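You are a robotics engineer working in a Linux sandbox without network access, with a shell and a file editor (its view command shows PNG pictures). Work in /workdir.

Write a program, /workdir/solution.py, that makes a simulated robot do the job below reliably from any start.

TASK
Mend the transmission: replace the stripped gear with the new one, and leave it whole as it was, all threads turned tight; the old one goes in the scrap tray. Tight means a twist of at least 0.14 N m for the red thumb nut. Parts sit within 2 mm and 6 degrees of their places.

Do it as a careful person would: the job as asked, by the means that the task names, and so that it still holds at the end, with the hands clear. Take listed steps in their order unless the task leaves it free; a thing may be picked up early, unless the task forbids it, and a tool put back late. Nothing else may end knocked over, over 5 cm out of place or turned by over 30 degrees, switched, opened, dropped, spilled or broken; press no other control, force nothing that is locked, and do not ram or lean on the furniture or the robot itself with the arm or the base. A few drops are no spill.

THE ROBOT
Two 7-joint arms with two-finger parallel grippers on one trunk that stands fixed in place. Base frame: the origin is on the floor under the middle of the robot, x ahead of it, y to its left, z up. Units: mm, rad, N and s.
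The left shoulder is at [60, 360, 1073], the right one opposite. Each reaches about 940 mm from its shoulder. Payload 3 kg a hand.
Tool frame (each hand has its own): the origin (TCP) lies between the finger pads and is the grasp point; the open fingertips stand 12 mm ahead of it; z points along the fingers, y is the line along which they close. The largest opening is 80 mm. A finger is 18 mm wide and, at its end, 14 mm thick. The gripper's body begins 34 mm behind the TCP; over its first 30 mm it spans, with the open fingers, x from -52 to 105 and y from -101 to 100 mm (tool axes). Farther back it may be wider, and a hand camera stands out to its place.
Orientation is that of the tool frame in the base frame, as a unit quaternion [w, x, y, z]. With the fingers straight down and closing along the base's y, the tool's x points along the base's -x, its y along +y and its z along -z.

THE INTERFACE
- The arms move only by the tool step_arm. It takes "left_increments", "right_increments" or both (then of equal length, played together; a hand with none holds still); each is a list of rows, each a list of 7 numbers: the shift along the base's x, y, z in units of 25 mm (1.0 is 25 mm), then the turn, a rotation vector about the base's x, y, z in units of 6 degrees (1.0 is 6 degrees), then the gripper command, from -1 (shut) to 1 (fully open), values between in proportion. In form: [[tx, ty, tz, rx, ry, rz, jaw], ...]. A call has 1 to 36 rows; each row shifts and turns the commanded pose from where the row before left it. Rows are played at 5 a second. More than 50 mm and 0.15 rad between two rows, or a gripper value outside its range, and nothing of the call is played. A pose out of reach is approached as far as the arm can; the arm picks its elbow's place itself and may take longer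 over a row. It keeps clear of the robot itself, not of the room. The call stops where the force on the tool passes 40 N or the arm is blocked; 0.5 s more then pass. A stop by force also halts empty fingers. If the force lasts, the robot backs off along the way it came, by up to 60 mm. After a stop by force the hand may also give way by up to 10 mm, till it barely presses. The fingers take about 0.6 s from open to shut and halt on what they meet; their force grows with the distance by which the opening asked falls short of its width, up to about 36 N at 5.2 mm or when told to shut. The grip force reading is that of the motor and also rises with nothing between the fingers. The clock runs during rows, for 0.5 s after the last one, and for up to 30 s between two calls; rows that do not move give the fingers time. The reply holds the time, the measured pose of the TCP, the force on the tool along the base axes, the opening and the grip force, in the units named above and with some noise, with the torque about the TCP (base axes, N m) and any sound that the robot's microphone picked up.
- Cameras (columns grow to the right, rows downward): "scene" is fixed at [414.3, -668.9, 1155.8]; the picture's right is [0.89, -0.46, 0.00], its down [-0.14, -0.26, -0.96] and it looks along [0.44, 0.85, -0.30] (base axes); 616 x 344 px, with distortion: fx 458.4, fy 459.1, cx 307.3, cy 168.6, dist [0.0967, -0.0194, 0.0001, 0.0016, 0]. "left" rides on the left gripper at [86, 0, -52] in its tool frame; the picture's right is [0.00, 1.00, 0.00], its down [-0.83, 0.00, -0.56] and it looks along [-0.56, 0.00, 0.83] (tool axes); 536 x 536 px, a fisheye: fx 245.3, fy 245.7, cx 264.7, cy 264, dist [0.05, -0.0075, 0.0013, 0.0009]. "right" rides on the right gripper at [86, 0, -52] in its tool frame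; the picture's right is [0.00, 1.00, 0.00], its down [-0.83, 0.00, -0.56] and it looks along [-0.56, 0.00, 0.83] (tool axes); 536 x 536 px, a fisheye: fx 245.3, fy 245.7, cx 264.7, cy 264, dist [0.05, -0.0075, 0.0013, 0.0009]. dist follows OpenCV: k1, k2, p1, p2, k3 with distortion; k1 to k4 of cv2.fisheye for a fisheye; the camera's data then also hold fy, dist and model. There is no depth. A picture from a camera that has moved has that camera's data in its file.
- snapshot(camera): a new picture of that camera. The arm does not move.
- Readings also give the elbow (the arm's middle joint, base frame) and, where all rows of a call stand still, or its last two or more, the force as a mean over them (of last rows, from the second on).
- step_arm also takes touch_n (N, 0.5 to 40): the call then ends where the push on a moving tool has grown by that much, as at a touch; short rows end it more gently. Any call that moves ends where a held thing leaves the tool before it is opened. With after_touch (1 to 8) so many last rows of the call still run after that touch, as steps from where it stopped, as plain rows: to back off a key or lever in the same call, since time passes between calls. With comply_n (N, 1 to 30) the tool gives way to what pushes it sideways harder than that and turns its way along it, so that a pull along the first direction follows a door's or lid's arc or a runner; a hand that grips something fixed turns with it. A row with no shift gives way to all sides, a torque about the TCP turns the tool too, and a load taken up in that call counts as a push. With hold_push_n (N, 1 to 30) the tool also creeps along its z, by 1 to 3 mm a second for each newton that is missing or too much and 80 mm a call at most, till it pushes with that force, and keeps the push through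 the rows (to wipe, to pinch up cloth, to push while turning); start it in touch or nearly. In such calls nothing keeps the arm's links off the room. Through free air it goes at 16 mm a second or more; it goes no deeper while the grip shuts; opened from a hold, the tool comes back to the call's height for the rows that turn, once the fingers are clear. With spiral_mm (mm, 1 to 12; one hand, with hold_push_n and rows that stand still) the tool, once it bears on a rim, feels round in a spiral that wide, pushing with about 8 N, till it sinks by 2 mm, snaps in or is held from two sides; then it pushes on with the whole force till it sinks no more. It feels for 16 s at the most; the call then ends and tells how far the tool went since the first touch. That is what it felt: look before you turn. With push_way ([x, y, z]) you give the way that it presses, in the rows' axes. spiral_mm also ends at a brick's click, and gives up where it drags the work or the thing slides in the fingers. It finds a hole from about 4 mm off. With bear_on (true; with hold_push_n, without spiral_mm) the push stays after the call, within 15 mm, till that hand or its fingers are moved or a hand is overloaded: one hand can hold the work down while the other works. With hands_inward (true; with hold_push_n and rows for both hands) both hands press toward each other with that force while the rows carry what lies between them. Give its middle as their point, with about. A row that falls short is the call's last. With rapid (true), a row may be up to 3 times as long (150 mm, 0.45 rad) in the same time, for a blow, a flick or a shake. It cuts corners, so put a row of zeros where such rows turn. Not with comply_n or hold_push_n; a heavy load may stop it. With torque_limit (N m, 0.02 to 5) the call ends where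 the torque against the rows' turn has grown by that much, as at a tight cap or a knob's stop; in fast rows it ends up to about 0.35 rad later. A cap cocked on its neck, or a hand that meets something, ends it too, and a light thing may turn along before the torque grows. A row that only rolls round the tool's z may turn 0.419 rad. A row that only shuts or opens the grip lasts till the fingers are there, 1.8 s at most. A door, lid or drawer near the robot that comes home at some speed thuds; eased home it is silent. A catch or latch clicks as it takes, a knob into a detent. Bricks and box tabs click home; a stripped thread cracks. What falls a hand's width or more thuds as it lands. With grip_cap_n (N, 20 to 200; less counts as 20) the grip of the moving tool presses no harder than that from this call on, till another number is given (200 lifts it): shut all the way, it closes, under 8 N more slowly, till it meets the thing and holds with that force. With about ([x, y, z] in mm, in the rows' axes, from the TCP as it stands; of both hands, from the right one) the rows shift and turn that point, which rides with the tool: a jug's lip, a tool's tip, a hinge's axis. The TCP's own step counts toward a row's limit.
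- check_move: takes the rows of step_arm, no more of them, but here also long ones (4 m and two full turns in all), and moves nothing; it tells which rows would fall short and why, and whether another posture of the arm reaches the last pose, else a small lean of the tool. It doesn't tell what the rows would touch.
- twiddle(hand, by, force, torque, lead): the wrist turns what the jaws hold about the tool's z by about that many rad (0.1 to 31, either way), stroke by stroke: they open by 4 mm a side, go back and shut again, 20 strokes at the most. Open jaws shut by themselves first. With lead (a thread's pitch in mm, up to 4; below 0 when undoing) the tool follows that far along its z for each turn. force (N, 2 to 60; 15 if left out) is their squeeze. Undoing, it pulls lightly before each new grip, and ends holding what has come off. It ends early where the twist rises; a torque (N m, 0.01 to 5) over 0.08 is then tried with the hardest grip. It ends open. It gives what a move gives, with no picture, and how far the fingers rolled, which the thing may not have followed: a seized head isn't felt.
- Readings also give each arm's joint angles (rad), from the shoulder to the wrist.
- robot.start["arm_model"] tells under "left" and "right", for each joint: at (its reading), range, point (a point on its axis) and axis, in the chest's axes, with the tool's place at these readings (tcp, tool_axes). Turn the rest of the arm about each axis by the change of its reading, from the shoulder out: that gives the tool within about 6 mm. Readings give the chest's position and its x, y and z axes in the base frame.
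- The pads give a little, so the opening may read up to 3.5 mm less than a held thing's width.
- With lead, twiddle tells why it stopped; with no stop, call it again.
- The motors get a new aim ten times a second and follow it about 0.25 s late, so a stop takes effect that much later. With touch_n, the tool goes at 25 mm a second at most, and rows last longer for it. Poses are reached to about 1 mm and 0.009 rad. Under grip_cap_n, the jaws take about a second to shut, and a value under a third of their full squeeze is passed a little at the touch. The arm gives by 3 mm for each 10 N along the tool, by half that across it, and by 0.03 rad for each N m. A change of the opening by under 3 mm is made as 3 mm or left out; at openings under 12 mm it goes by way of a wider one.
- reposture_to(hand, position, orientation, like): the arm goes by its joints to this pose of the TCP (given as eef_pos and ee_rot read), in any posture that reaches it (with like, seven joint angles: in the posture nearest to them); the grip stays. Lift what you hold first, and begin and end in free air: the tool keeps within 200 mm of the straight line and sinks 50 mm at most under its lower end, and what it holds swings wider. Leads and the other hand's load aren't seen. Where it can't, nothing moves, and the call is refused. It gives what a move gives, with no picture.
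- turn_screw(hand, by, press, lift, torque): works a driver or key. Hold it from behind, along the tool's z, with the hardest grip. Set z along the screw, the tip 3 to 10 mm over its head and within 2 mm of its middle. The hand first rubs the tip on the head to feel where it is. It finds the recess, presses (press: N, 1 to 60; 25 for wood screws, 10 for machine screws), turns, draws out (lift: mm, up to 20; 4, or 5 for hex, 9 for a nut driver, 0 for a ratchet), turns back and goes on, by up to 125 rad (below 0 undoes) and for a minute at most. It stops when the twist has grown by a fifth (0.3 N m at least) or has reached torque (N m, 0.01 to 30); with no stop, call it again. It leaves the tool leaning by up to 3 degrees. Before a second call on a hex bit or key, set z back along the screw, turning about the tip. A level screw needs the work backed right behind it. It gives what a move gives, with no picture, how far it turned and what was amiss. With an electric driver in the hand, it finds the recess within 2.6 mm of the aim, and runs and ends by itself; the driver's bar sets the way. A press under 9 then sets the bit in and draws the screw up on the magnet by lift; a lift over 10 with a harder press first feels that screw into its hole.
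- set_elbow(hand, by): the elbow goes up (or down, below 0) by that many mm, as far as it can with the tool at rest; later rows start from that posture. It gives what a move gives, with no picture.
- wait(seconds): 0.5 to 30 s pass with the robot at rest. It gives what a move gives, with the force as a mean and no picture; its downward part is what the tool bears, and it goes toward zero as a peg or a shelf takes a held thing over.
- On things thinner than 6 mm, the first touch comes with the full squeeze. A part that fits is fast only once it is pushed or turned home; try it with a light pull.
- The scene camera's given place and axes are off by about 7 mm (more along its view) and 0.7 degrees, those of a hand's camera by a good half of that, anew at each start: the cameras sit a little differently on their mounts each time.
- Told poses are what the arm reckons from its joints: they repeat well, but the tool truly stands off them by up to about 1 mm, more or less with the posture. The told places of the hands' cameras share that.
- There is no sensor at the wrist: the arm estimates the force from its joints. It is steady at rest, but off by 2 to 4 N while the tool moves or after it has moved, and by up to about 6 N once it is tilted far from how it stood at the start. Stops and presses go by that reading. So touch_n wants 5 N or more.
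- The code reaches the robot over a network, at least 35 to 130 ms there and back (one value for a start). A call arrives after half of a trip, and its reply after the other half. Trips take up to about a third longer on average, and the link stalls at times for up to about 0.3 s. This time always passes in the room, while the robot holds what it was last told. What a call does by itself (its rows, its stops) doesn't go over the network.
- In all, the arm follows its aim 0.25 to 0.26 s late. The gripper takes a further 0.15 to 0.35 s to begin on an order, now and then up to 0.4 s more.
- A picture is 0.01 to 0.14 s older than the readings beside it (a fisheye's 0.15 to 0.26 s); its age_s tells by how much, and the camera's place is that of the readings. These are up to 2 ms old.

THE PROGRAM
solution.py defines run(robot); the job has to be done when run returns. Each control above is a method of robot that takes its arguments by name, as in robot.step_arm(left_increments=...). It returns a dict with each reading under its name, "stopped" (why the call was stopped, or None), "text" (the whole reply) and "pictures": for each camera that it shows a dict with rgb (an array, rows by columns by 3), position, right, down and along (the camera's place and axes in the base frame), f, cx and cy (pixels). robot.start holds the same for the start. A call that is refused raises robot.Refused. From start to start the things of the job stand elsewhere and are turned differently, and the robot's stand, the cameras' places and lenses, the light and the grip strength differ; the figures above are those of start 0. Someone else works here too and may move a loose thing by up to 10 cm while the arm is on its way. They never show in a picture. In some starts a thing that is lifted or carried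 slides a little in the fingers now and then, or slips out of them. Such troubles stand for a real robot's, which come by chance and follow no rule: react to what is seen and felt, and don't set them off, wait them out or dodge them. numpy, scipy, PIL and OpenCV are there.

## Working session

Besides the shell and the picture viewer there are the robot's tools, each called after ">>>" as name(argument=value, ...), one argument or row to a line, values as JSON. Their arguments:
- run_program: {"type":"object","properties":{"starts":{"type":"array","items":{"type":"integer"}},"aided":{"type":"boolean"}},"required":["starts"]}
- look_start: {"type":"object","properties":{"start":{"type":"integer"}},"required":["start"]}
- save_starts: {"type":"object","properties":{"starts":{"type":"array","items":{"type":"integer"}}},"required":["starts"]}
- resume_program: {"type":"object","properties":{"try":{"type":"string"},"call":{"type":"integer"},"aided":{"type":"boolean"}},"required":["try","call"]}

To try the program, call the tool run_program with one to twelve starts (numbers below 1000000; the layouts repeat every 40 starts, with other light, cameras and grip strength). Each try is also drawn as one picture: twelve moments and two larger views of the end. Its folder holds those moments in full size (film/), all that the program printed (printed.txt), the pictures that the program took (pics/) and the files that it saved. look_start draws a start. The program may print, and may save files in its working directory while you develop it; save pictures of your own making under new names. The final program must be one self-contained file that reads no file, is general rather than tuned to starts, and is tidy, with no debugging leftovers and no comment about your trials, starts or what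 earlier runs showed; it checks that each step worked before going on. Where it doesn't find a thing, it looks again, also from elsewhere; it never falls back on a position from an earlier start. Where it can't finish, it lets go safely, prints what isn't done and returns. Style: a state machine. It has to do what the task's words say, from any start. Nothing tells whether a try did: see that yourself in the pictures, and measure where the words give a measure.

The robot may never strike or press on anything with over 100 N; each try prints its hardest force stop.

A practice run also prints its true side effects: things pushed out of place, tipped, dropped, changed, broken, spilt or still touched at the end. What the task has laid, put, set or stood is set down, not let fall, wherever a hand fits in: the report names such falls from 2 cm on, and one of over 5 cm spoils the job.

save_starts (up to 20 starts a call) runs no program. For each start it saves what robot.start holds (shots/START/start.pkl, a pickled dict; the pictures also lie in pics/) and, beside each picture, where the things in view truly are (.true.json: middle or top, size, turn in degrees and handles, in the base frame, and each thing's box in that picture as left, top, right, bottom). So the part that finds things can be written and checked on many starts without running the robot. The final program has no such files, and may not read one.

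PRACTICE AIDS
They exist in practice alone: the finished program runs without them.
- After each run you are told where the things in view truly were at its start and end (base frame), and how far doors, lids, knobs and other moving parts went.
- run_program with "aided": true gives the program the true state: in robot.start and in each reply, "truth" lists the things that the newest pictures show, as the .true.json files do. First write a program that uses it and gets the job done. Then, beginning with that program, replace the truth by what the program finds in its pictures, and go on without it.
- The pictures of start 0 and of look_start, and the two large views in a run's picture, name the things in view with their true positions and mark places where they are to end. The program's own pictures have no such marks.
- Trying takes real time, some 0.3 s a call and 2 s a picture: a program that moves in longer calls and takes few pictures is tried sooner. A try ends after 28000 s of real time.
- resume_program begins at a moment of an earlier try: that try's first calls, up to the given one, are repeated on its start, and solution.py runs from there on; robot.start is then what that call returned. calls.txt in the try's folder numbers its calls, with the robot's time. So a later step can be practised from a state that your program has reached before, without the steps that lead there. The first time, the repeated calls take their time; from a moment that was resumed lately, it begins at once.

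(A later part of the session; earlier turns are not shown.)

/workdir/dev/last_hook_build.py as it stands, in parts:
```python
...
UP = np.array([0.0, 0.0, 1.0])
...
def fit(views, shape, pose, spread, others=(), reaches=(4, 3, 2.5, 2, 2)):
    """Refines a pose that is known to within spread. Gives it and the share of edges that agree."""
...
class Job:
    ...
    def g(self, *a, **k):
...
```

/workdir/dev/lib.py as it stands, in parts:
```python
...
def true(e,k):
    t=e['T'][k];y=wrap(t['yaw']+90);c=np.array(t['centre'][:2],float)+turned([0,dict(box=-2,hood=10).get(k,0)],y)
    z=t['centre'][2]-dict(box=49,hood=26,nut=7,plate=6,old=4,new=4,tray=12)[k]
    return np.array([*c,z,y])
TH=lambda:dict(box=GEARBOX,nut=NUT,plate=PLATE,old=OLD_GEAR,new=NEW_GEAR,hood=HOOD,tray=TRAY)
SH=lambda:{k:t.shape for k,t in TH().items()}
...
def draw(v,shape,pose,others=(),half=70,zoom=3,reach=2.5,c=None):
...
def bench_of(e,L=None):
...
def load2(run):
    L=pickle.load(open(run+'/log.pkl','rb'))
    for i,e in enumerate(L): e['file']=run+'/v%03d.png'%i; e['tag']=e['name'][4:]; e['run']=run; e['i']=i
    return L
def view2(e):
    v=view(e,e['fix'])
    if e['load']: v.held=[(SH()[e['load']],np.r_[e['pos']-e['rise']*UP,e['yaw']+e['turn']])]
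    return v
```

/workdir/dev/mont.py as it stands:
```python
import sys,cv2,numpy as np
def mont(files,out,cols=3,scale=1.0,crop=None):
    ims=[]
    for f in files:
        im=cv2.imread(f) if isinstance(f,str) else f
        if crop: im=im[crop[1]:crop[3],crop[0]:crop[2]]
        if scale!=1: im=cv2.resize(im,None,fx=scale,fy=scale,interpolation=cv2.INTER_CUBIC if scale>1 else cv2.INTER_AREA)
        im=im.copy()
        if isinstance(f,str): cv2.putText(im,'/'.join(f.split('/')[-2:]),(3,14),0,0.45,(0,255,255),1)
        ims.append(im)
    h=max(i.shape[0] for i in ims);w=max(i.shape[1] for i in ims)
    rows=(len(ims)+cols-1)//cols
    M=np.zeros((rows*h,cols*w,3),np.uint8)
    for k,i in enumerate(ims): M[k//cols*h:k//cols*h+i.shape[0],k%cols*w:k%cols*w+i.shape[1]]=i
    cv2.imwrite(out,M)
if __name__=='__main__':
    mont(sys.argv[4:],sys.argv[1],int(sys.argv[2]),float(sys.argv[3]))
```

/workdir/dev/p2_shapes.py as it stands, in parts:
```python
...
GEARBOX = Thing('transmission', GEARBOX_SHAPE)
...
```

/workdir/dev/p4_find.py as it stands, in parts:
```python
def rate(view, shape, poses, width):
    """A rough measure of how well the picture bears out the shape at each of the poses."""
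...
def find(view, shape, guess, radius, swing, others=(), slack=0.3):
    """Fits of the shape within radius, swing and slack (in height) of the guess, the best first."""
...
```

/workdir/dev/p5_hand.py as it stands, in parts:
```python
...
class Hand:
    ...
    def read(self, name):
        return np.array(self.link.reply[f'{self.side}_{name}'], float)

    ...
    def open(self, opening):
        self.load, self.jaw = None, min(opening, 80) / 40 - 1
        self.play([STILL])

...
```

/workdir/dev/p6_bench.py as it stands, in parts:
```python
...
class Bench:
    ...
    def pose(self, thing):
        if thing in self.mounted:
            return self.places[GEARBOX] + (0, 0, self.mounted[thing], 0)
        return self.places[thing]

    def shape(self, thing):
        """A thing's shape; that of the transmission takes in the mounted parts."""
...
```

```bash
cd /workdir/runs; grep -n "SETBACK\|TRUTH MOVED\|HEARD" 032_*/log.txt | grep -v "HEARD pop\|HEARD snap" | cut -c1-230; sed -n '/> gear_in/,/> plate_on/p' 032_start26/log.txt | cut -c1-200 | head -120
```

```text
032_start15/log.txt:112:321   784   ** TRUTH MOVED box [ 2. -1.  0.] yaw -93.0 -98.0 tilt 0
032_start15/log.txt:116:337   832   ** TRUTH MOVED box [1. 1. 0.] yaw -99.0 -101.0 tilt 0
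032_start17/log.txt:53:169   426    ** TRUTH MOVED old [16. 48.  0.] yaw -165.0 -161.0 tilt 0
032_start18/log.txt:116:334   823   ** TRUTH MOVED box [-1.  2.  0.] yaw -92.0 -95.0 tilt 0
032_start19/log.txt:38:103   331    ** HEARD thud
032_start19/log.txt:39:103   331    !! SETBACK the pressure plate has slipped out of the fingers | hand [619.4  26.  885.5   0.2  -0. ] | stopped in row 7 (right hand): the held thing left the tool; the commanded pose is now the m
032_start19/log.txt:50:122   356     ** HEARD thud
032_start19/log.txt:51:122   356     !! SETBACK the pressure plate has slipped out of the fingers | hand [618.9  27.  853.8   0.    0. ] | stopped in row 3 (right hand): the held thing left the tool; the commanded pose is now the 
032_start19/log.txt:141:362   849    ** HEARD thud
032_start19/log.txt:142:362   849    !! SETBACK the hood has slipped out of the fingers | hand [ 636.4 -163.9  912.     0.2    0. ] | stopped in row 6 (right hand): the held thing left the tool; the commanded pose is now the measu
032_start19/log.txt:153:383   875     !! SETBACK the hood sits badly in the fingers | hand [732.2 -49.6 913.   -0.3  -0.1] | None
032_start19/log.txt:157:389   887     !! SETBACK the hood does not come to rest where it should | hand [ 634.9 -164.6  801.2   -0.1   -0.3] | stopped in row 3 (right hand): the force on the tool changed by as much as was asked; th
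032_start20/log.txt:18: 48    90     !! SETBACK the hood does not come to rest where it should | hand [ 638.1 -164.2  811.4    0.1    0. ] | stopped in row 3 (right hand): the force on the tool changed by as much as was asked; the
032_start20/log.txt:22: 52    99     !! SETBACK the hood does not come to rest where it should | hand [ 637.4 -164.3  811.2    0.1   -0.1] | stopped in row 3 (right hand): the force on the tool changed by as much as was asked; the
032_start25/log.txt:53:160   419    ** TRUTH MOVED old [ 32. -31.   0.] yaw -164.0 -165.0 tilt 0
032_start26/log.txt:30: 80   299     !! SETBACK the thumb nut has slipped out of the fingers | hand [669.9 -77.  796.   -0.2   0.1] | stopped in row 8 (right hand): the held thing left the tool; the commanded pose is now the measu
032_start26/log.txt:108:304   625    ** TRUTH MOVED box [-1. -1.  0.] yaw -90.0 -92.0 tilt 0
032_start26/log.txt:111:306   628   !! SETBACK the new gear does not go on | hand [ 784.3 -101.5  862.1  -65.3   -0.4] | None
032_start26/log.txt:154:406   772   !! SETBACK the new gear does not go on | hand [ 786.8 -104.6  862.9  -72.6    0.2] | None
032_start3/log.txt:38:102   323    ** HEARD thud
032_start3/log.txt:39:102   323    !! SETBACK the pressure plate has slipped out of the fingers | hand [671.  -24.9 884.7  -0.1   0.2] | None
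208   492  > gear_in
208   492   > reach_for new [784.9 -99.5 845.9]
214   503     located new True [ 800.3 -279.5  754.9   -0.8] err [ 0.3  0.5 -0.1 -0.8] pic 34
217   509     located new True [ 799.7 -279.9  754.9    0.4] err [-0.3  0.1 -0.1  0.4] pic 35
221   514    at right [ 799.5 -279.8  768.    60.     0.4] part-tcp [  0.5  -0.2 -13. ]
221   514   > take_hold new
224   520   > line_up 0
227   525     located box True [784.7 -99.6 747.9  -0.6] err [-0.3  0.4 -0.1 -0.6] pic 36
227   525     load new [-60.7  -0.3] [ -0.1   1.4 -12.4 -60.7] rel err [-0.1  1.  -0.1  0.3]
234   532     located box True [784.6 -99.4 747.9  -0. ] err [-0.4  0.6 -0.1 -0. ] pic 37
234   532     load new [-60.   -0.3] [ -0.1   1.8 -12.4 -59. ] rel err [0.  1.2 0.4 1.1]
234   532   > slide_on [ 784.7 -101.2  862.2  -61.1    0. ] 66
240   543       step_arm 10 [ 785.6 -100.6  829.1  -60.9   -0.3] F [-4.4  1.3 10.5] Tz -0.13 None g 37.4 nut [-113.   23.    0. -106.] None
241   544    slid False over rest 2.0 shift [0.7 0.5] F [0.3 3.  3.1]
242   546   > line_up 0
246   549     located box True [ 784.8 -100.1  747.9   -0.3] err [-0.2 -0.1 -0.1 -0.3] pic 38
246   549     load new [-60.9   0.3] [ -0.4   2.  -14.4 -54.9] rel err [-0.2  1.9  1.1  5.5]
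253   556     located box True [ 784.8 -100.1  747.9   -0.2] err [-0.2 -0.1 -0.1 -0.2] pic 39
253   556     load new [-65.    0.3] [ -0.4   2.1 -14.3 -55.9] rel err [-0.1  1.7  1.5  4.3]
253   556   > slide_on [ 785.2 -102.2  862.2  -64.3    0. ] 66
260   568       step_arm 10 [ 785.  -100.8  829.2  -64.2   -0.2] F [-5.8  2.2 10.8] Tz -0.07 None g 37.7 nut [-113.   24.    0. -106.] None
261   569    slid False over rest 2.2 shift [-0.3  1.3] F [-1.2  4.6  3.7]
262   571   > line_up 4
266   574     located box True [ 784.6 -100.4  747.9   -0.5] err [-0.4  0.6 -0.1 -0.5] pic 40
266   574     load new [-60.1   0.2] [ -0.7   1.9 -14.3 -60. ] rel err [-0.2  1.2  0.7  0.5]
273   581     located box True [ 784.5 -100.6  747.9   -0.5] err [-0.5  0.4 -0.1 -0.5] pic 41
273   581     load new [-56.8   0.2] [ -1.    2.  -14.3 -55.1] rel err [-0.1  1.3  1.3  4.5]
278   585     located box True [ 784.5 -100.3  747.9   -0.5] err [-0.5  0.7 -0.1 -0.5] pic 42
278   585     load new [-61.4  -0.2] [ -0.9   2.3 -14.1 -57.5] rel err [0.3 1.3 1.5 2.6]
278   585   > slide_on [ 785.5 -102.6  862.2  -59.     0. ] 66
286   599       step_arm 10 [ 785.4 -101.5  829.2  -59.3   -0.1] F [-5.5  2.7  9.3] Tz -0.25 None g 38.4 nut [-113.   24.    0. -106.] None
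287   600    slid False over rest 2.0 shift [-0.2  1.1] F [-1.7  4.2  3.1]
288   602   > line_up -4
292   605     located box True [ 784.7 -101.1  747.9   -0.3] err [-0.3 -0.1 -0.1 -0.3] pic 43
292   605     load new [-66.8  -0.1] [ -0.5   2.1 -14.4 -55.9] rel err [-0.   1.9  0.5  3.6]
299   612     located box True [ 784.6 -101.   747.9   -0.3] err [-0.4  0.  -0.1 -0.3] pic 44
299   612     load new [-68.5   0.1] [ -0.5   1.9 -14.1 -57.1] rel err [0.1 1.2 0.6 2.7]
299   612   > slide_on [ 785.2 -102.9  862.2  -67.2    0. ] 66
304   625    ** TRUTH MOVED box [-1. -1.  0.] yaw -90.0 -92.0 tilt 0
304   625       step_arm 10 2.5 [ 784.2 -102.   828.9  -65.3   -0.2] F [0.9 0.6 0.2] Tz -0.11 None g 38.4 nut [-111.9   25.     0.  -104. ] ank and bears again, or is held from two sides; the commande
305   627    slid False over rest 6.3 shift [-0.8  0.7] F [ 1.8  0.5 -1.7]
306   628   !! SETBACK the new gear does not go on | hand [ 784.3 -101.5  862.1  -65.3   -0.4] | None
306   628  > recover
307   629   > lay_aside [ 784.6 -101.   747.9   -0.3]
310   633    > set_down [672.6  64.  761.2   0.    0. ]
317   646      located new True [672.1  64.4 747.9 -61.6] err [ 0.1  0.4 -0.1 -2.6] pic 46
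319   650  > gear_in
319   650   > reach_for new [ 784.6 -101.   845.9]
323   653     located new True [671.9  64.1 747.9 -58.2] err [-0.1  0.1 -0.1  0.8] pic 47
326   659     located new True [672.8  64.4 747.9 -58.9] err [ 0.8  0.4 -0.1  0.1] pic 48
328   662    at right [672.7  64.3 761.   -0.2  -0.1] part-tcp [ -0.7  -0.3 -13. ]
328   662   > take_hold new
331   668   > line_up 0
334   672     located box True [ 784.1 -101.3  747.9   -1.7] err [ 0.1  0.7 -0.1  0.3] pic 49
334   672     load new [-61.3   0.2] [ -1.1   3.1 -14.5 -52.2] rel err [-0.7  1.6  0.8  4.2]
341   679     located box True [ 784.2 -101.5  747.9   -1.7] err [ 0.3  0.5 -0.1  0.3] pic 50
341   679     load new [-69.9   0.1] [ -0.9   3.  -14.1 -51.9] rel err [-1.1  1.7  1.8  4.9]
341   679   > slide_on [ 785.1 -104.5  861.9  -69.8    0. ] 66
348   691       step_arm 10 [ 784.6 -103.   829.7  -69.6    0.3] F [-3.7  4.  10. ] Tz -0.1 None g 39.3 nut [-111.9   25.     0.  -104. ] None
349   692    slid False over rest 3.0 shift [-0.5  1.5] F [0.3 5.3 2. ]
350   694   > line_up 0
354   697     located box True [ 783.9 -102.8  747.9   -2.3] err [-0.1  0.2 -0.1 -0.3] pic 51
354   697     load new [-69.8  -0.1] [ -0.8   3.2 -14.  -54.4] rel err [-0.3  1.7  0.8  2.2]
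359   702     located box True [ 784.3 -102.9  747.9   -2.3] err [ 0.4  0.1 -0.1 -0.3] pic 52
359   702     load new [-67.8  -0.1] [ -0.4   3.1 -14.  -53.6] rel err [-0.2  1.9  1.8  2.9]
359   702   > slide_on [ 784.7 -106.   861.9  -68.7    0. ] 66
366   714       step_arm 10 [ 784.4 -104.6  829.7  -68.9   -0.2] F [-6.2  4.7  9.8] Tz -0.15 None g 40.1 nut [-111.9   26.     0.  -104. ] None
367   716    slid False over rest 3.0 shift [-0.3  1.3] F [-1.4  6.   1.9]
368   718   > line_up 4
372   721     located box True [ 783.7 -104.3  747.9   -2.8] err [-0.2  0.7 -0.1  0.2] pic 53
372   721     load new [-64.7   0. ] [ -1.    3.  -14.2 -54.6] rel err [-0.1  0.8  1.2  1.5]
376   725     located box True [ 783.8 -104.1  747.9   -2.7] err [-0.1  0.9 -0.1  0.3] pic 54
376   725     load new [-64.1  -0.1] [ -1.1   3.3 -14.2 -53.6] rel err [-0.3  1.1  1.6  1.9]
376   725   > slide_on [ 784.8 -107.3  861.9  -65.     0. ] 66
383   737       step_arm 10 2.5 [ 784.3 -106.1  829.5  -65.1   -0.1] F [-0.1  2.8 -0.4] Tz -0.06 None g 39.5 nut [-111.9   28.     0.  -103. ] ank and bears again, or is held from two sides; the comma
384   738    slid False over rest 7.2 shift [-0.7  1.1] F [-0.1  1.9 -1.2]
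385   740   > line_up -4
389   743     located box True [ 783.6 -104.1  747.9   -2.8] err [-0.3  0.9 -0.1  0.2] pic 55
389   743     load new [-72.9  -0.1] [ -0.7   3.5 -14.2 -55. ] rel err [-0.5  1.4  1.3  0.9]
396   750     located box True [ 783.8 -104.2  747.9   -2.7] err [-0.1  0.8 -0.1  0.3] pic 56
396   750     load new [-71.9  -0.1] [ -0.7   3.4 -14.  -53.2] rel err [-0.5  1.2  1.6  2.7]
396   750   > slide_on [ 784.4 -107.6  861.9  -73.5    0. ] 66
404   770       step_arm 10 2.5 [ 785.3 -104.7  829.8  -72.6    0.2] F [-2.3  3.   0.1] Tz -0.13 None g 39.1 nut [-112.9   27.     0.  -102. ] ank and bears again, or is held from two sides; the comma
405   771    slid False over rest 6.2 shift [0.8 2.8] F [-1.9  4.1 -2.5]
406   772   !! SETBACK the new gear does not go on | hand [ 786.8 -104.6  862.9  -72.6    0.2] | None
406   772  > recover
407   774   > lay_aside [ 783.8 -104.2  747.9   -2.7]
410   778    > set_down [671.8  60.8 760.9   0.    0. ]
417   790      located new True [670.8  61.1 747.9 -53.8] err [-0.2  0.1 -0.1  2.2] pic 58
419   793  > gear_in
419   793   > reach_for new [ 783.8 -104.2  845.9]
423   796     located new True [670.1  60.9 747.9 -57.1] err [-0.9 -0.1 -0.1 -1.1] pic 59
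426   803     located new True [671.1  61.2 747.9 -54.6] err [ 0.1  0.2 -0.1  1.4] pic 60
433   810    at right [670.7  61.3 761.1   0.2   0.3] part-tcp [  0.3  -0.3 -13.1]
433   810   > take_hold new
436   816   > line_up 0
439   820     located box True [ 784.9 -103.1  747.9   -4.3] err [ 0.   0.9 -0.1 -0.3] pic 61
439   820     load new [-68.1   0. ] [  0.1   1.8 -12.4 -53.6] rel err [-0.2  0.1  0.3  2.6]
446   826     located box True [ 784.9 -103.2  747.9   -4.2] err [ 0.   0.8 -0.1 -0.2] pic 62
446   826     load new [-70.8   0.2] [  0.1   1.6 -12.1 -54.2] rel err [0.6 0.2 0.4 1.3]
446   826   > slide_on [ 784.8 -104.8  861.9  -70.     0. ] 66
451   834    slid True over rest -0.2 shift [0.5 0.7] F [-2.9  1.   4.2]
451   834   > leave_mounted new
455   838     located box True [ 785.  -103.   747.9   -4.1] err [ 0.1  1.  -0.1 -0.1] pic 63
455   838     height new 66.01
455   838  > plate_on
```

```bash
cd /workdir/runs; grep -n "step_arm\|twiddle" 032_start18/log.txt | cut -c1-250; grep -n -i "force" 032_start18/calls.txt | head; sed -n '/> tighten/,/> hood_on/p' 032_start15/log.txt | cut -c1-250;  sed -n '/> hood_off/,/> nut_off/p' 032_start20/log.txt | cut -c1-250; sed -n '/> hood_on/,/> inspect/p' 032_start19/log.txt | cut -c1-200
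```

```text
24: 68   174      twiddle right -31 25 -1.0 [735.1 -49.5 850.6 230.1  -0.2] F [-1.2 -1.1  1.1] Tz -0.05 -16.581 g 0.1 nut [   0.    0.   88. -131.] None
25: 71   248      twiddle right -31 25 -1.0 [735.3 -49.2 853.4 230.2  -0.1] F [-0.7 -0.9  1.3] Tz 0.12 -16.581 g 0.0 nut [ 0.  0. 91. 95.] None
26: 74   279      twiddle right -31 25 -1.0 [734.9 -49.7 860.6 230.1  -0.1] F [-1.1  1.   1.6] Tz 0.22 -7.156 g 22.3 nut [  0.   0.  98. 146.] it has come off its thread and is still held
99:272   614      twiddle right 31 20 1.0 0.1 [734.7 -50.3 850.7 -90.4  -0.5] F [0.6 0.8 1.4] Tz 0.11 17.279 g 0.0 nut [ 0.  0. 89. 15.] None
100:275   682      twiddle right 31 20 1.0 0.1 [734.4 -49.6 848.5 -91.3   0.5] F [ 0.2  0.2 -0.4] Tz 0.01 17.279 g 0.0 nut [  0.   0.  86. 104.] None
101:278   712      twiddle right 31 20 1.0 0.1 [735.3 -49.7 848.2  43.8  -0.2] F [-0.2  0.4  0.8] Tz 0.11 3.246 g 0.0 nut [  0.   0.  86. -91.] the twist at the wrist rose to the torque asked for
110:303   744      step_arm 10 [737.  -51.1 847.2 -44.7  -0.1] F [-2.9 -7.   9.6] Tz 0.05 None g 39.2 nut [   0.   -0.   86. -157.] None
111:309   756      twiddle right 0.4 20 1.0 0.15 [736.4 -48.6 847.  -22.7  -0.1] F [-0.5 -0.5 -0.5] Tz 0.13 0.401 g 0.0 nut [   0.   -0.   86. -157.] None
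112:312   771      twiddle right 31 20 1.0 0.1 [736.2 -49.  846.6  -0.6  -0.1] F [-0.7  0.5  1. ] Tz 0.03 0.017 g 0.1 nut [   0.   -0.   86. -157.] the twist at the wrist rose to the torque asked for
113:319   784      step_arm 10 [737.1 -51.1 843.9 -44.4  -0. ] F [-5.5 -6.8 12.8] Tz 0.37 None g 38.8 nut [   0.   -0.   86. -161.] None
114:325   796      twiddle right 0.4 20 1.0 0.15 [735.5 -49.1 847.6 -22.7   0.1] F [0.2 0.5 0.6] Tz 0.15 0.401 g 0.0 nut [   0.1   -0.    86.  -160. ] None
115:328   810      twiddle right 31 20 1.0 0.1 [735.6 -48.8 847.    1.3  -0.3] F [1.1 1.2 1.1] Tz -0.06 0.0 g 0.1 nut [   0.1   -0.    86.  -160. ] the twist at the wrist rose to the torque asked for
117:334   823      step_arm 10 [736.4 -49.4 841.9 -44.5   0.2] F [-2.4 -2.6  8.9] Tz 0.24 None g 39.1 nut [   0.2   -0.    86.  -164. ] None
118:340   841      twiddle right 0.4 20 1.0 0.15 [736.3 -47.6 847.7  -4.6   0.2] F [ 0.  -0.1  0.4] Tz 0.01 0.035 g 0.1 nut [   0.2   -0.    86.  -164. ] the twist at the wrist rose to the torque asked for
136:377   886      step_arm 26 [734.6 -47.4 846.9  -5.   -0.5] F [-9.4 -3.2 25.5] Tz 0.22 None g 23.6 nut [   0.2   -0.    86.  -164. ] None
289   721  > tighten
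289   721   > reach_for nut [733.5  -1.1 748.4  -1.9]
293   724     located nut True [733.7  -1.2 834.4  -1.9] err [ 0.7 -0.2  0.4 -0. ] pic 45
296   727     located nut True [733.6  -1.  834.4  -1.8] err [0.6 0.  0.4 0. ] pic 46
303   734    at left [733.6  -1.6 846.5   0.2   0. ] part-tcp [ -0.6   0.6 -12.5]
308   746      step_arm 10 [734.9  -1.5 843.4 -44.7  -0.6] F [-0.7  2.8  7.8] Tz -0.03 None g 43.6 nut [  0.1  -0.   86.  -94. ] None
312   757      twiddle left 0.4 20 1.0 0.15 [733.5  -1.2 846.4 -22.7   0. ] F [-0.1  0.8  1.1] Tz -0.24 0.401 g 0.0 nut [  0.1  -0.   86.  -94. ] None
315   772      twiddle left 31 20 1.0 0.1 [733.7  -1.  846.6  -0.9   0. ] F [0.1 2.  0.4] Tz -0.21 0.017 g 0.0 nut [  0.1  -0.   86.  -94. ] the twist at the wrist rose to the torque asked for
321   784   ** TRUTH MOVED box [ 2. -1.  0.] yaw -93.0 -98.0 tilt 0
321   784      step_arm 10 [735.9  -1.2 842.2 -44.1  -0.4] F [2.9 2.4 8.3] Tz 0.28 None g 44.0 nut [   0.3   -0.    86.  -106. ] None
327   804      twiddle left 0.4 20 1.0 0.15 [734.2  -1.3 846.9 -25.2   0.2] F [-0.6  0.6  1.8] Tz -0.18 0.401 g 0.1 nut [   0.3   -0.    86.  -107. ] None
330   818      twiddle left 31 20 1.0 0.1 [734.5  -1.6 847.  -10.2   0.2] F [ 0.7 -0.9  0.7] Tz -0.05 0.017 g 0.0 nut [   0.3   -0.    86.  -107. ] the twist at the wrist rose to the torque asked for
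337   832   ** TRUTH MOVED box [1. 1. 0.] yaw -99.0 -101.0 tilt 0
337   832      step_arm 10 [734.5  -1.3 842.2 -44.2  -0.2] F [-0.3  1.2  9.7] Tz -0.09 None g 44.0 nut [  -0.6   -0.    86.  -109. ] None
342   851      twiddle left 0.4 20 1.0 0.15 [733.1  -1.  846.6 -16.6   0.2] F [ 0.6 -1.8  1.9] Tz -0.11 0.227 g 0.0 nut [  -0.6   -0.    86.  -109. ] the twist at the wrist rose to the torque asked for
344   853   > leave_mounted nut
348   856     located box True [735.1  -1.6 748.4 -10.5] err [ 0.5 -0.6  0.4  0.5] pic 47
348   856     height nut 84.82
348   856  > hood_on
 25    58  > hood_off
 25    58   > reach_for hood [734.8 -49.6 748.2  -0.4]
 29    63     located hood True [735.4 -50.  802.2  -0.2] err [ 0.4 -1.   0.2 -0.2] pic 6
 32    66     located hood True [735.4 -49.6 802.2  -0.1] err [ 0.4 -0.6  0.2 -0.1] pic 7
 39    73    at right [735.3 -50.5 847.1  -0.3   0.2] part-tcp [ -0.3   1.5 -45.1]
 39    73   > take_hold hood
 40    75    ** HEARD pop
 42    79   > lay_aside [735.4 -49.6 748.2  -0.1]
 45    82    > set_down [ 637.4 -164.6  792.7    0.     0. ]
 48    90     !! SETBACK the hood does not come to rest where it should | hand [ 638.1 -164.2  811.4    0.1    0. ] | stopped in row 3 (right hand): the force on the tool changed by as much as was asked; the commanded pose now lies on the row's line,
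 48    90  > recover
 49    92   > lay_aside [735.4 -49.6 748.2  -0.1]
 49    92    > set_down [ 637.4 -164.6  792.7    0.     0. ]
 52    99     !! SETBACK the hood does not come to rest where it should | hand [ 637.4 -164.3  811.2    0.1   -0.1] | stopped in row 3 (right hand): the force on the tool changed by as much as was asked; the commanded pose now lies on the row's line,
 52    99   > let_go
 56   104  > hood_off
 56   104   > reach_for hood [735.4 -49.6 748.2  -0.1]
 60   108     located hood True [ 637.3 -164.7  748.2    0.1] err [0.3 0.3 0.2 0.1] pic 9
 63   113     located hood True [ 637.4 -164.5  748.2    0.3] err [0.4 0.5 0.2 0.3] pic 10
 64   115    at right [ 637.4 -164.5  793.4   -0.     0. ] part-tcp [ -0.4  -0.5 -45.4]
 64   115   > take_hold hood
 67   121   > lay_aside [735.4 -49.6 748.2  -0.1]
 67   121    > set_down [ 637.4 -164.6  793.4    0.     0. ]
 74   134      located hood True [ 637.6 -164.1  748.2    0.1] err [ 0.6 -0.1  0.2  0.1] pic 11
 75   136  > nut_off
345   826  > hood_on
345   826   > reach_for hood [732.4 -49.4 845.6]
349   830     located hood True [ 636.5 -164.2  747.6   -0. ] err [-0.5 -0.2 -0.4 -0. ] pic 49
352   835     located hood True [ 636.6 -164.1  747.6    0.4] err [-0.4 -0.1 -0.4  0.4] pic 50
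359   842    at right [ 636.5 -163.4  792.4    0.2   -0.1] part-tcp [  0.5  -0.6 -44.4]
359   842   > take_hold hood
362   849    ** HEARD thud
362   849    !! SETBACK the hood has slipped out of the fingers | hand [ 636.4 -163.9  912.     0.2    0. ] | stopped in row 6 (right hand): the held thing left the tool; the commanded pose is now the
362   849  > recover
362   849   > let_go
363   850  > hood_on
363   850   > reach_for hood [732.4 -49.4 845.6]
367   853     located hood True [ 636.5 -162.4  747.6   -0.9] err [-0.6  0.6 -0.4  0.1] pic 51
370   858     located hood True [ 636.5 -162.6  747.6   -0.5] err [-0.7  0.4 -0.4  0.5] pic 52
377   866    at right [ 635.9 -163.2  792.9   -0.2    0.1] part-tcp [  1.3   0.2 -44.9]
377   866   > take_hold hood
380   872   > line_up 0
383   875     located box True [732.4 -49.6 747.6  -0.5] err [-0.5  0.4 -0.4  0.5] pic 53
383   875     !! SETBACK the hood sits badly in the fingers | hand [732.2 -49.6 913.   -0.3  -0.1] | None
383   875  > recover
383   875   > lay_aside [732.4 -49.6 747.6  -0.5]
386   879    > set_down [ 634.4 -164.6  792.9    0.     0. ]
389   887     !! SETBACK the hood does not come to rest where it should | hand [ 634.9 -164.6  801.2   -0.1   -0.3] | stopped in row 3 (right hand): the force on the tool changed by as much as was ask
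389   887   > let_go
393   892  > hood_on
393   892   > reach_for hood [732.4 -49.6 845.6]
397   896     located hood True [ 636.  -163.2  747.6   -6.1] err [-1.  -0.1 -0.4 -0.1] pic 55
400   900     located hood True [ 635.9 -163.5  747.6   -5.8] err [-1.1 -0.4 -0.4  0.2] pic 56
407   908    at right [ 635.9 -162.6  792.    -0.1    0.1] part-tcp [  1.1  -0.5 -44. ]
407   908   > take_hold hood
410   914   > line_up 0
413   917     located box True [732.5 -49.3 747.6  -0.5] err [-0.5  0.7 -0.4  0.5] pic 57
413   917     load hood [5.4 0.1] [  0.1   1.2 -44.1  -5.4] rel err [-0.2 -0.1  0.1  0.4]
420   923     located box True [732.6 -49.4 747.6  -0.6] err [-0.4  0.6 -0.4  0.4] pic 58
420   923     load hood [ 4.9 -0.2] [  0.5   1.1 -44.5  -5.8] rel err [-0.1 -0.5 -0.6 -0.3]
420   923   > slide_on [732.1 -50.6 897.2   5.2   0. ] 55.40
425   931    slid True over rest -0.5 shift [0.2 0.4] F [-2.8 -2.1  4.6]
426   933   ** HEARD snap
426   933      step_arm 26 [733.4 -50.1 842.5   5.2  -0.6] F [-5.3 -4.  24.3] Tz 0.2 None g 22.4 nut [   0.   -0.   86. -147.] None
427   934   > leave_mounted hood
432   939     located box True [732.5 -49.3 747.6  -0.5] err [-0.5 -0.3 -0.4  0.5] pic 59
432   939     height hood 53.94
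432   939  > inspect
```

```bash
cd /workdir; cat > dev/t34.py <<'P'
exec(open('/workdir/dev/lib.py').read())
ims=[]
for run,i,k in [('032_start20',8,'hood'),('029_start12',8,'hood'),('032_start19',53,'hood'),('032_start26',37,'new'),('032_start26',39,'new'),('032_start26',49,'new'),('032_start26',50,'new'),('032_start26',62,'new')]:
    e=load2('runs/'+run)[i];v=view2(e)
    print(run,i,e['tag'],e['pos'],e['yaw'],e['width'],e['rise'],e['T'][k],true(e,k)[:3]-e['pos'])
    sh=SH()[k];pose,ag=find(v,sh,v.held[0][1],4,36)[0]
    print('   ',pose[:3]-e['pos'],ag)
    ims.append(draw(v,sh,pose,half=110,zoom=2,c=(265,300)))
cv2.imwrite('/tmp/a.png',np.vstack([np.hstack(ims[:4]),np.hstack(ims[4:])]))
P
python3 dev/t34.py; sed -n 44,56p runs/032_start20/calls.txt; cat runs/032_start18/printed.txt
```

```text
032_start20 8 hood_off.lay_aside [ 637.5 -165.2  912. ] -0.22941268107322088 33.1 44.5 {'name': 'clear gear hood', 'centre': [637.0, -174.0, 876.0], 'size': [87.0, 67.0, 52.0], 'yaw': -90.0, 'tilt': 2, 'foot_top_z': [848.0, 904.0]} [ -0.5   1.2 -62. ]
    [ -3.29  -1.55 -44.77] 0.39759036144578314
029_start12 8 hood_off.lay_aside [ 636.8 -215.5  912.8] -1.7763568394002505e-15 33.8 44.700000000000045 {'name': 'clear gear hood', 'centre': [636.0, -225.0, 885.0], 'size': [87.0, 67.0, 52.0], 'yaw': -91.0, 'tilt': 3, 'foot_top_z': [857.0, 914.0]} [ -0.63   0.5  -53.8 ]
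    [ -1.77   0.69 -44.21] 0.3939393939393939
032_start19 53 hood_on.line_up.locate [732.2 -49.6 913. ] -0.34411465826710597 33.8 45.299999999999955 {'name': 'clear gear hood', 'centre': [733.0, -58.0, 886.0], 'size': [87.0, 67.0, 52.0], 'yaw': -91.0, 'tilt': 1, 'foot_top_z': [859.0, 913.0]} [  0.97   1.6  -53.  ]
    [ -4.77  -0.24 -45.44] 0.436046511627907
032_start26 37 gear_in.line_up.locate [ 784.8 -101.   861.7] -60.00242908300467 53.0 13.299999999999955 {'name': 'new gear', 'centre': [785.0, -101.0, 853.0], 'size': [54.0, 54.0, 8.0], 'yaw': 150.0, 'tilt': 1, 'foot_top_z': [848.0, 858.0]} [  0.2   0.  -12.7]
    [ -0.12   1.76 -12.4 ] 0.7808219178082192
032_start26 39 gear_in.line_up.locate [ 785.1 -102.5  861.7] -64.99520208292512 52.4 13.299999999999955 {'name': 'new gear', 'centre': [785.0, -102.0, 850.0], 'size': [54.0, 54.0, 8.0], 'yaw': 145.0, 'tilt': 1, 'foot_top_z': [846.0, 855.0]} [ -0.1   0.5 -15.7]
    [ -0.37   2.06 -14.32] 0.8275862068965517
032_start26 49 gear_in.line_up.locate [ 784.5 -100.7  881.2] -61.33759246953693 52.7 12.999999999999886 {'name': 'new gear', 'centre': [784.0, -100.0, 870.0], 'size': [54.0, 54.0, 8.0], 'yaw': 152.0, 'tilt': 2, 'foot_top_z': [864.0, 875.0]} [ -0.5   0.7 -15.2]
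    [ -1.06   3.07 -14.47] 0.8187919463087249
032_start26 50 gear_in.line_up.locate [ 785.1 -103.8  861.8] -69.88988552779423 52.7 12.999999999999886 {'name': 'new gear', 'centre': [785.0, -103.0, 850.0], 'size': [54.0, 54.0, 8.0], 'yaw': 143.0, 'tilt': 2, 'foot_top_z': [845.0, 856.0]} [ -0.1   0.8 -15.8]
    [ -0.92   3.05 -14.13] 0.7905405405405406
032_start26 62 gear_in.line_up.locate [ 784.5 -105.6  861.4] -70.78316650995548 53.0 12.999999999999886 {'name': 'new gear', 'centre': [784.0, -105.0, 853.0], 'size': [54.0, 54.0, 8.0], 'yaw': 144.0, 'tilt': 0, 'foot_top_z': [849.0, 857.0]} [ -0.5   0.6 -12.4]
    [  0.12   1.64 -12.11] 0.8851351351351351
44 82.0 s wait
45 82.1 s snapshot
46 86.7 s step_arm
47 88.4 s step_arm
48 89.6 s step_arm
49 91.6 s step_arm
50 96.0 s step_arm
51 97.7 s step_arm
52 98.9 s step_arm
53 100.1 s step_arm
54 101.2 s step_arm
55 102.8 s step_arm
56 104.4 s step_arm
The transmission is mended, and the stripped gear is in the scrap tray.
```

View /tmp/a.png

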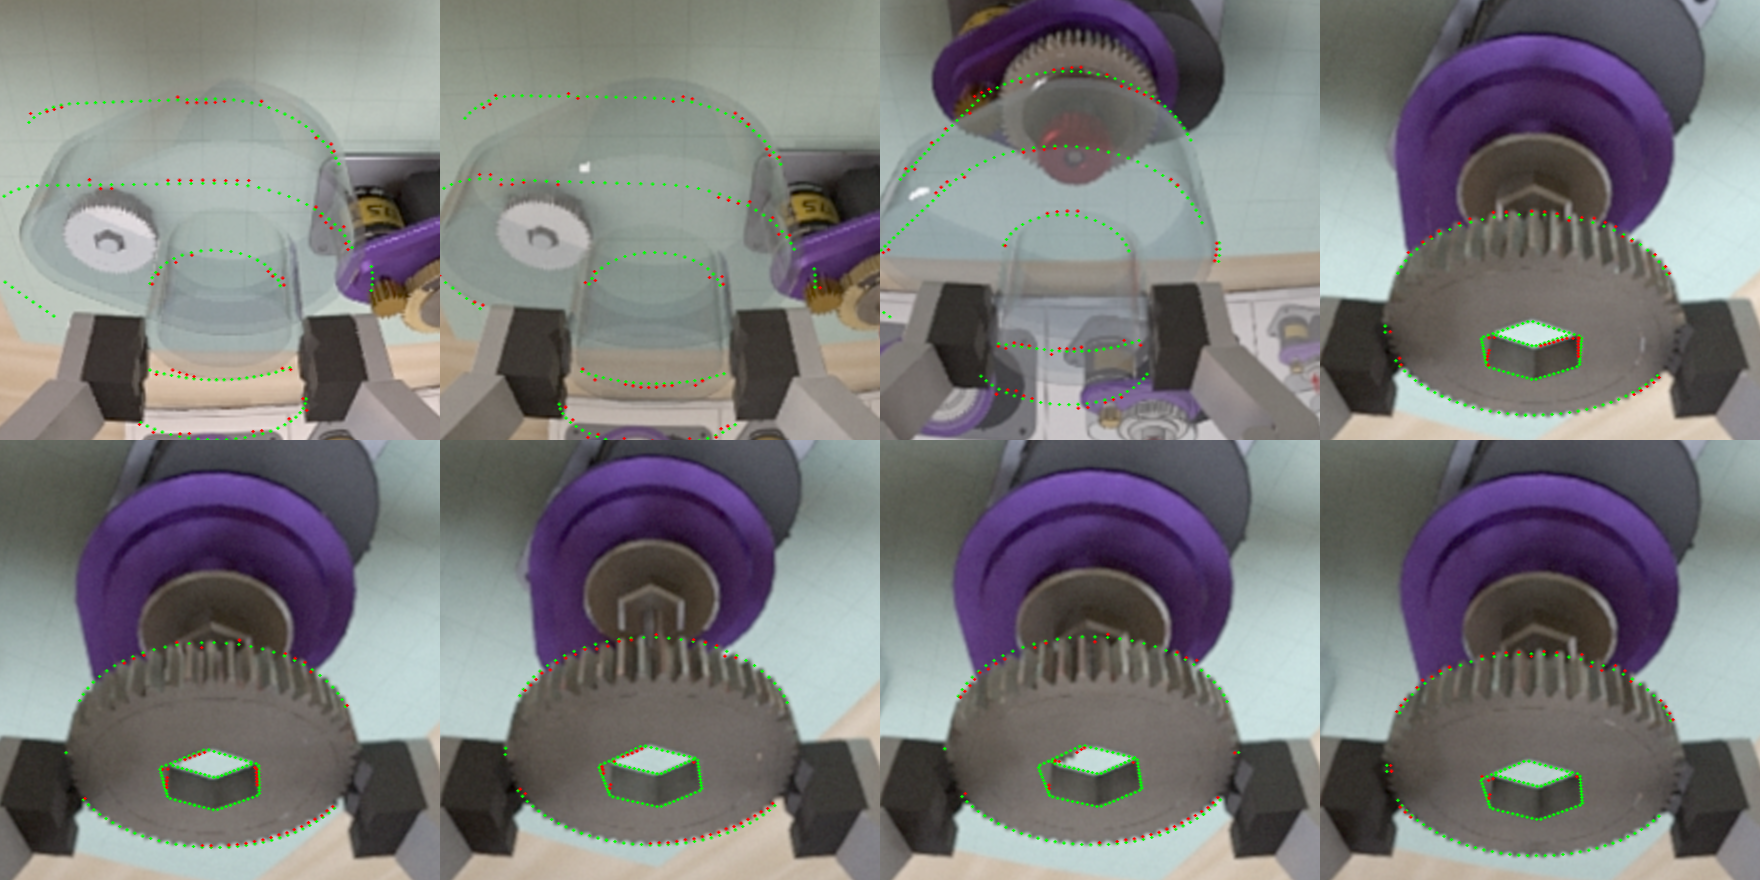

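```bash
cd /workdir; cat > dev/t35.py <<'P'
exec(open('/workdir/dev/lib.py').read())
from multiprocessing import Pool
runs=sorted(glob.glob('runs/029_*')+glob.glob('runs/032_*'))
def job(e):
    k=e['load'];part=TH()[k];v=view2(e);sh=part.shape;g=v.held[0][1];t=true(e,k)
    be=np.zeros(4)
    if 'line_up' in e['tag']:
        B,_=bench_of(e);B.board=e['board'];b=true(e,'box');b[2]=e['board'][2]
        be=find(v,B.shape(GEARBOX),b,6,0,v.held)[0][0]-true(e,'box')
    hold=sh.height+12-part.rise
    p0,a0=find(v,sh,g,4,36)[0]
    poses=g-np.outer(np.arange(0,hold,1.),(0,0,1,0))
    s=poses[rate(v,sh,poses,.8).argmax()]
    p1,a1=fit([v],sh,s,[.5,.5,3,5 if sh.period else .01])
    g2=g.copy();g2[2]=p1[2]
    p2,a2=find(v,sh,g2,4,36)[0]
    return k,e['run'],e['i'],'line_up' in e['tag'],np.r_[(g-t)[2],s[2]-g[2],p1[2]-g[2],(p0-t-be)[:3],a0,(p1-t-be)[:3],a1,(p2-t-be)[:3],a2]
E=[e for run in runs for e in load2(run) if e['load'] and e['load']!='old' and abs(v:=0)==0 and ('line_up' in e['tag'] or e['load']=='hood')]
E=[e for e in E if abs(Rotation.from_quat(e['quat']).apply(UP)[2])>.99]
with Pool(2) as p: R=p.map(job,E)
for k in('new','plate','nut','hood'):
    A=np.array([r[4] for r in R if r[0]==k and r[3] and r[4][0]<1.6]);print(k,len(A));print(' mean',A.mean(0));print(' std ',A.std(0));print(' min ',A.min(0))
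    for r in R:
        if r[0]==k and (r[4][0]>=1.6 or r[4][2]<-1.3): print('  ',r[1][5:],r[2],r[4])
P
export OMP_NUM_THREADS=1 OPENBLAS_NUM_THREADS=1; time python3 dev/t35.py
```

```text
new 55
 mean [-0.56 -0.09  0.87  0.16  0.03  0.45  0.86  0.16 -0.2   0.72  0.87  0.14 -0.24  0.84  0.88]
 std  [0.73 0.48 0.62 0.45 0.61 0.44 0.06 0.44 0.64 0.45 0.05 0.42 0.77 0.43 0.04]
 min  [-2.1  -3.   -1.91 -1.03 -1.72 -0.43  0.72 -0.91 -1.69 -0.39  0.76 -0.85 -1.49 -0.09  0.79]
   032_start26 38 [ 2.1  -2.   -1.8  -0.2   1.94  1.57  0.86  0.23  0.92  0.83  0.82  0.13  1.17  0.99  0.86]
   032_start26 39 [ 2.4  -3.   -1.99 -0.1   1.66  1.57  0.83  0.39  0.22  0.6   0.81  0.36  0.79  0.89  0.82]
   032_start26 40 [ 1.6  -3.   -1.76 -0.24  1.22  1.21  0.89  0.23  0.13  0.41  0.83  0.1   0.43  0.6   0.87]
   032_start26 41 [ 2.2  -3.   -2.04 -0.09  1.35  1.4   0.84  0.73  0.04  0.41  0.79  0.53  0.38  0.64  0.82]
   032_start26 42 [ 2.2  -3.   -1.81  0.32  1.3   1.5   0.84  0.95 -0.2   0.5   0.74  0.64  0.44  0.88  0.82]
   032_start26 43 [ 1.5  -3.   -1.91 -0.    1.95  1.13  0.86  0.5   0.74  0.29  0.77  0.34  1.34  0.61  0.84]
   032_start26 44 [ 1.3  -2.   -1.45  0.05  1.21  0.75  0.82  0.36  0.2   0.08  0.82  0.27  0.53  0.27  0.84]
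   032_start26 49 [ 2.2  -4.   -2.71 -0.69  1.63  1.15  0.82  0.18 -0.   -0.1   0.83 -0.04  0.44  0.21  0.91]
   032_start26 50 [ 2.8  -3.   -2.44 -1.07  1.74  1.89  0.79 -0.29 -0.12  0.58  0.77 -0.48  0.36  0.89  0.82]
   032_start26 51 [ 1.7  -3.   -1.87 -0.3   1.74  1.18  0.88  0.11  0.53  0.32  0.86 -0.04  1.03  0.64  0.89]
   032_start26 52 [ 2.7  -3.   -2.   -0.18  1.89  1.78  0.81  0.38  0.5   0.79  0.82  0.19  1.03  1.13  0.84]
   032_start26 53 [ 2.3  -3.   -2.17 -0.12  0.77  1.51  0.9   0.49 -0.49  0.54  0.86  0.3  -0.04  0.84  0.93]
   032_start26 54 [ 2.7  -3.   -2.34 -0.35  1.13  1.69  0.88  0.4  -0.44  0.54  0.84  0.15  0.12  0.91  0.87]
   032_start26 55 [ 2.4  -3.   -2.28 -0.52  1.39  1.65  0.89 -0.03 -0.11  0.59  0.82 -0.21  0.51  0.97  0.92]
   032_start26 56 [ 2.5  -3.   -2.2  -0.52  1.23  1.78  0.84  0.1  -0.59  0.56  0.7  -0.16  0.18  1.02  0.82]
plate 46
 mean [-0.46 -0.5  -0.7   0.53  0.2  -0.76  0.75  0.68  0.16 -1.1   0.73  0.87  0.21 -1.24  0.74]
 std  [0.48 1.08 1.   0.51 0.41 0.4  0.08 0.71 0.43 1.06 0.11 0.71 0.41 1.01 0.11]
 min  [-1.6  -7.   -6.46 -0.49 -0.57 -1.5   0.56 -1.46 -0.63 -7.29  0.23 -1.58 -0.57 -7.15  0.26]
   029_start11 39 [-0.2  -1.   -1.3  -0.4  -0.07 -0.68  0.56  0.5  -0.1  -1.7   0.73  0.72 -0.01 -1.87  0.71]
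   029_start2 35 [-1.3  -1.   -1.44  0.45 -0.02 -0.94  0.7   1.14  0.02 -1.64  0.74  1.29  0.01 -1.75  0.74]
   029_start31 37 [ 0.2  -1.   -1.37  0.48 -0.3  -0.89  0.82  1.   -0.27 -1.36  0.81  1.21 -0.24 -1.51  0.82]
   029_start6 40 [ 0.3  -1.   -1.38  0.49 -0.26 -0.09  0.75  1.32 -0.27 -0.85  0.7   1.42 -0.24 -0.93  0.7 ]
   029_start6 41 [-0.2  -1.   -1.43  0.22 -0.12 -0.47  0.67  1.48 -0.07 -1.46  0.62  1.74  0.05 -1.6   0.62]
   032_start17 44 [ 0.2  -1.   -1.41  0.38  0.93 -0.59  0.7   1.25  0.96 -1.43  0.73  1.33  0.95 -1.49  0.72]
   032_start20 39 [-0.4  -7.   -6.46  0.64  0.67 -0.97  0.85 -1.46 -0.23 -7.29  0.23 -1.58  0.83 -7.15  0.26]
nut 47
 mean [-0.59 -0.04  0.15  0.21  0.26 -0.62  0.85 -0.24  0.26 -0.37  0.84  0.01  0.26 -0.51  0.86]
 std  [0.54 0.2  0.42 0.6  0.35 0.34 0.06 0.6  0.35 0.42 0.07 0.73 0.35 0.47 0.06]
 min  [-2.1  -1.   -0.76 -1.12 -0.49 -1.3   0.71 -1.5  -0.5  -1.29  0.69 -1.54 -0.51 -1.6   0.71]
hood 46
 mean [-0.29 -1.46 -1.15 -0.22 -0.23  0.11  0.79 -0.26 -0.23 -1.26  0.75 -0.3  -0.32 -1.27  0.76]
 std  [0.44 4.63 4.56 0.44 0.48 0.27 0.07 0.47 0.49 4.6  0.14 0.69 0.98 4.63 0.13]
 min  [ -1.3  -18.   -18.23  -1.28  -1.03  -0.58   0.66  -1.48  -1.02 -18.61   0.31  -3.97  -6.   -18.72   0.36]
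   029_start10 54 [  0.5  -17.   -14.98  -1.04  -0.02   0.44   0.72  -1.05   0.26 -14.79   0.36  -0.64   0.4  -14.89   0.38]
   029_start12 8 [  9.1  -11.    -9.91  -1.15   0.19   9.59   0.39  -0.86  -0.61  -0.81   0.59  -0.96  -0.49  -0.69   0.56]
   029_start31 50 [ -0.2  -18.   -17.64  -0.38  -0.08   0.03   0.68  -0.35   0.32 -18.1    0.44  -0.12   0.27 -18.24   0.48]
   029_start6 55 [ -0.7  -18.   -18.23  -0.42  -0.22  -0.11   0.76  -1.48  -0.57 -18.61   0.34  -3.97  -6.   -18.72   0.39]
   032_start19 53 [ 7.7  -8.   -8.11 -5.25 -2.26  8.17  0.44  0.5  -0.64  0.21  0.85  0.55 -0.6   0.16  0.84]
   032_start19 54 [ 7.6  -7.   -8.05 -1.59 -0.78  8.11  0.45 -0.56  0.11 -0.45  0.85 -0.51  0.14 -0.49  0.87]
   032_start19 57 [ -0.8  -12.   -12.02  -0.18  -0.15   0.24   0.84  -0.47  -0.56 -12.31   0.31  -0.19   0.57 -12.27   0.36]
   032_start20 8 [ 17.5  -17.   -16.55  -2.79  -2.75  17.23   0.4    0.2    0.01   0.95   0.66   0.21   0.09   0.95   0.68]
real	1m21.634s
user	2m24.967s
sys	0m1.401s
```

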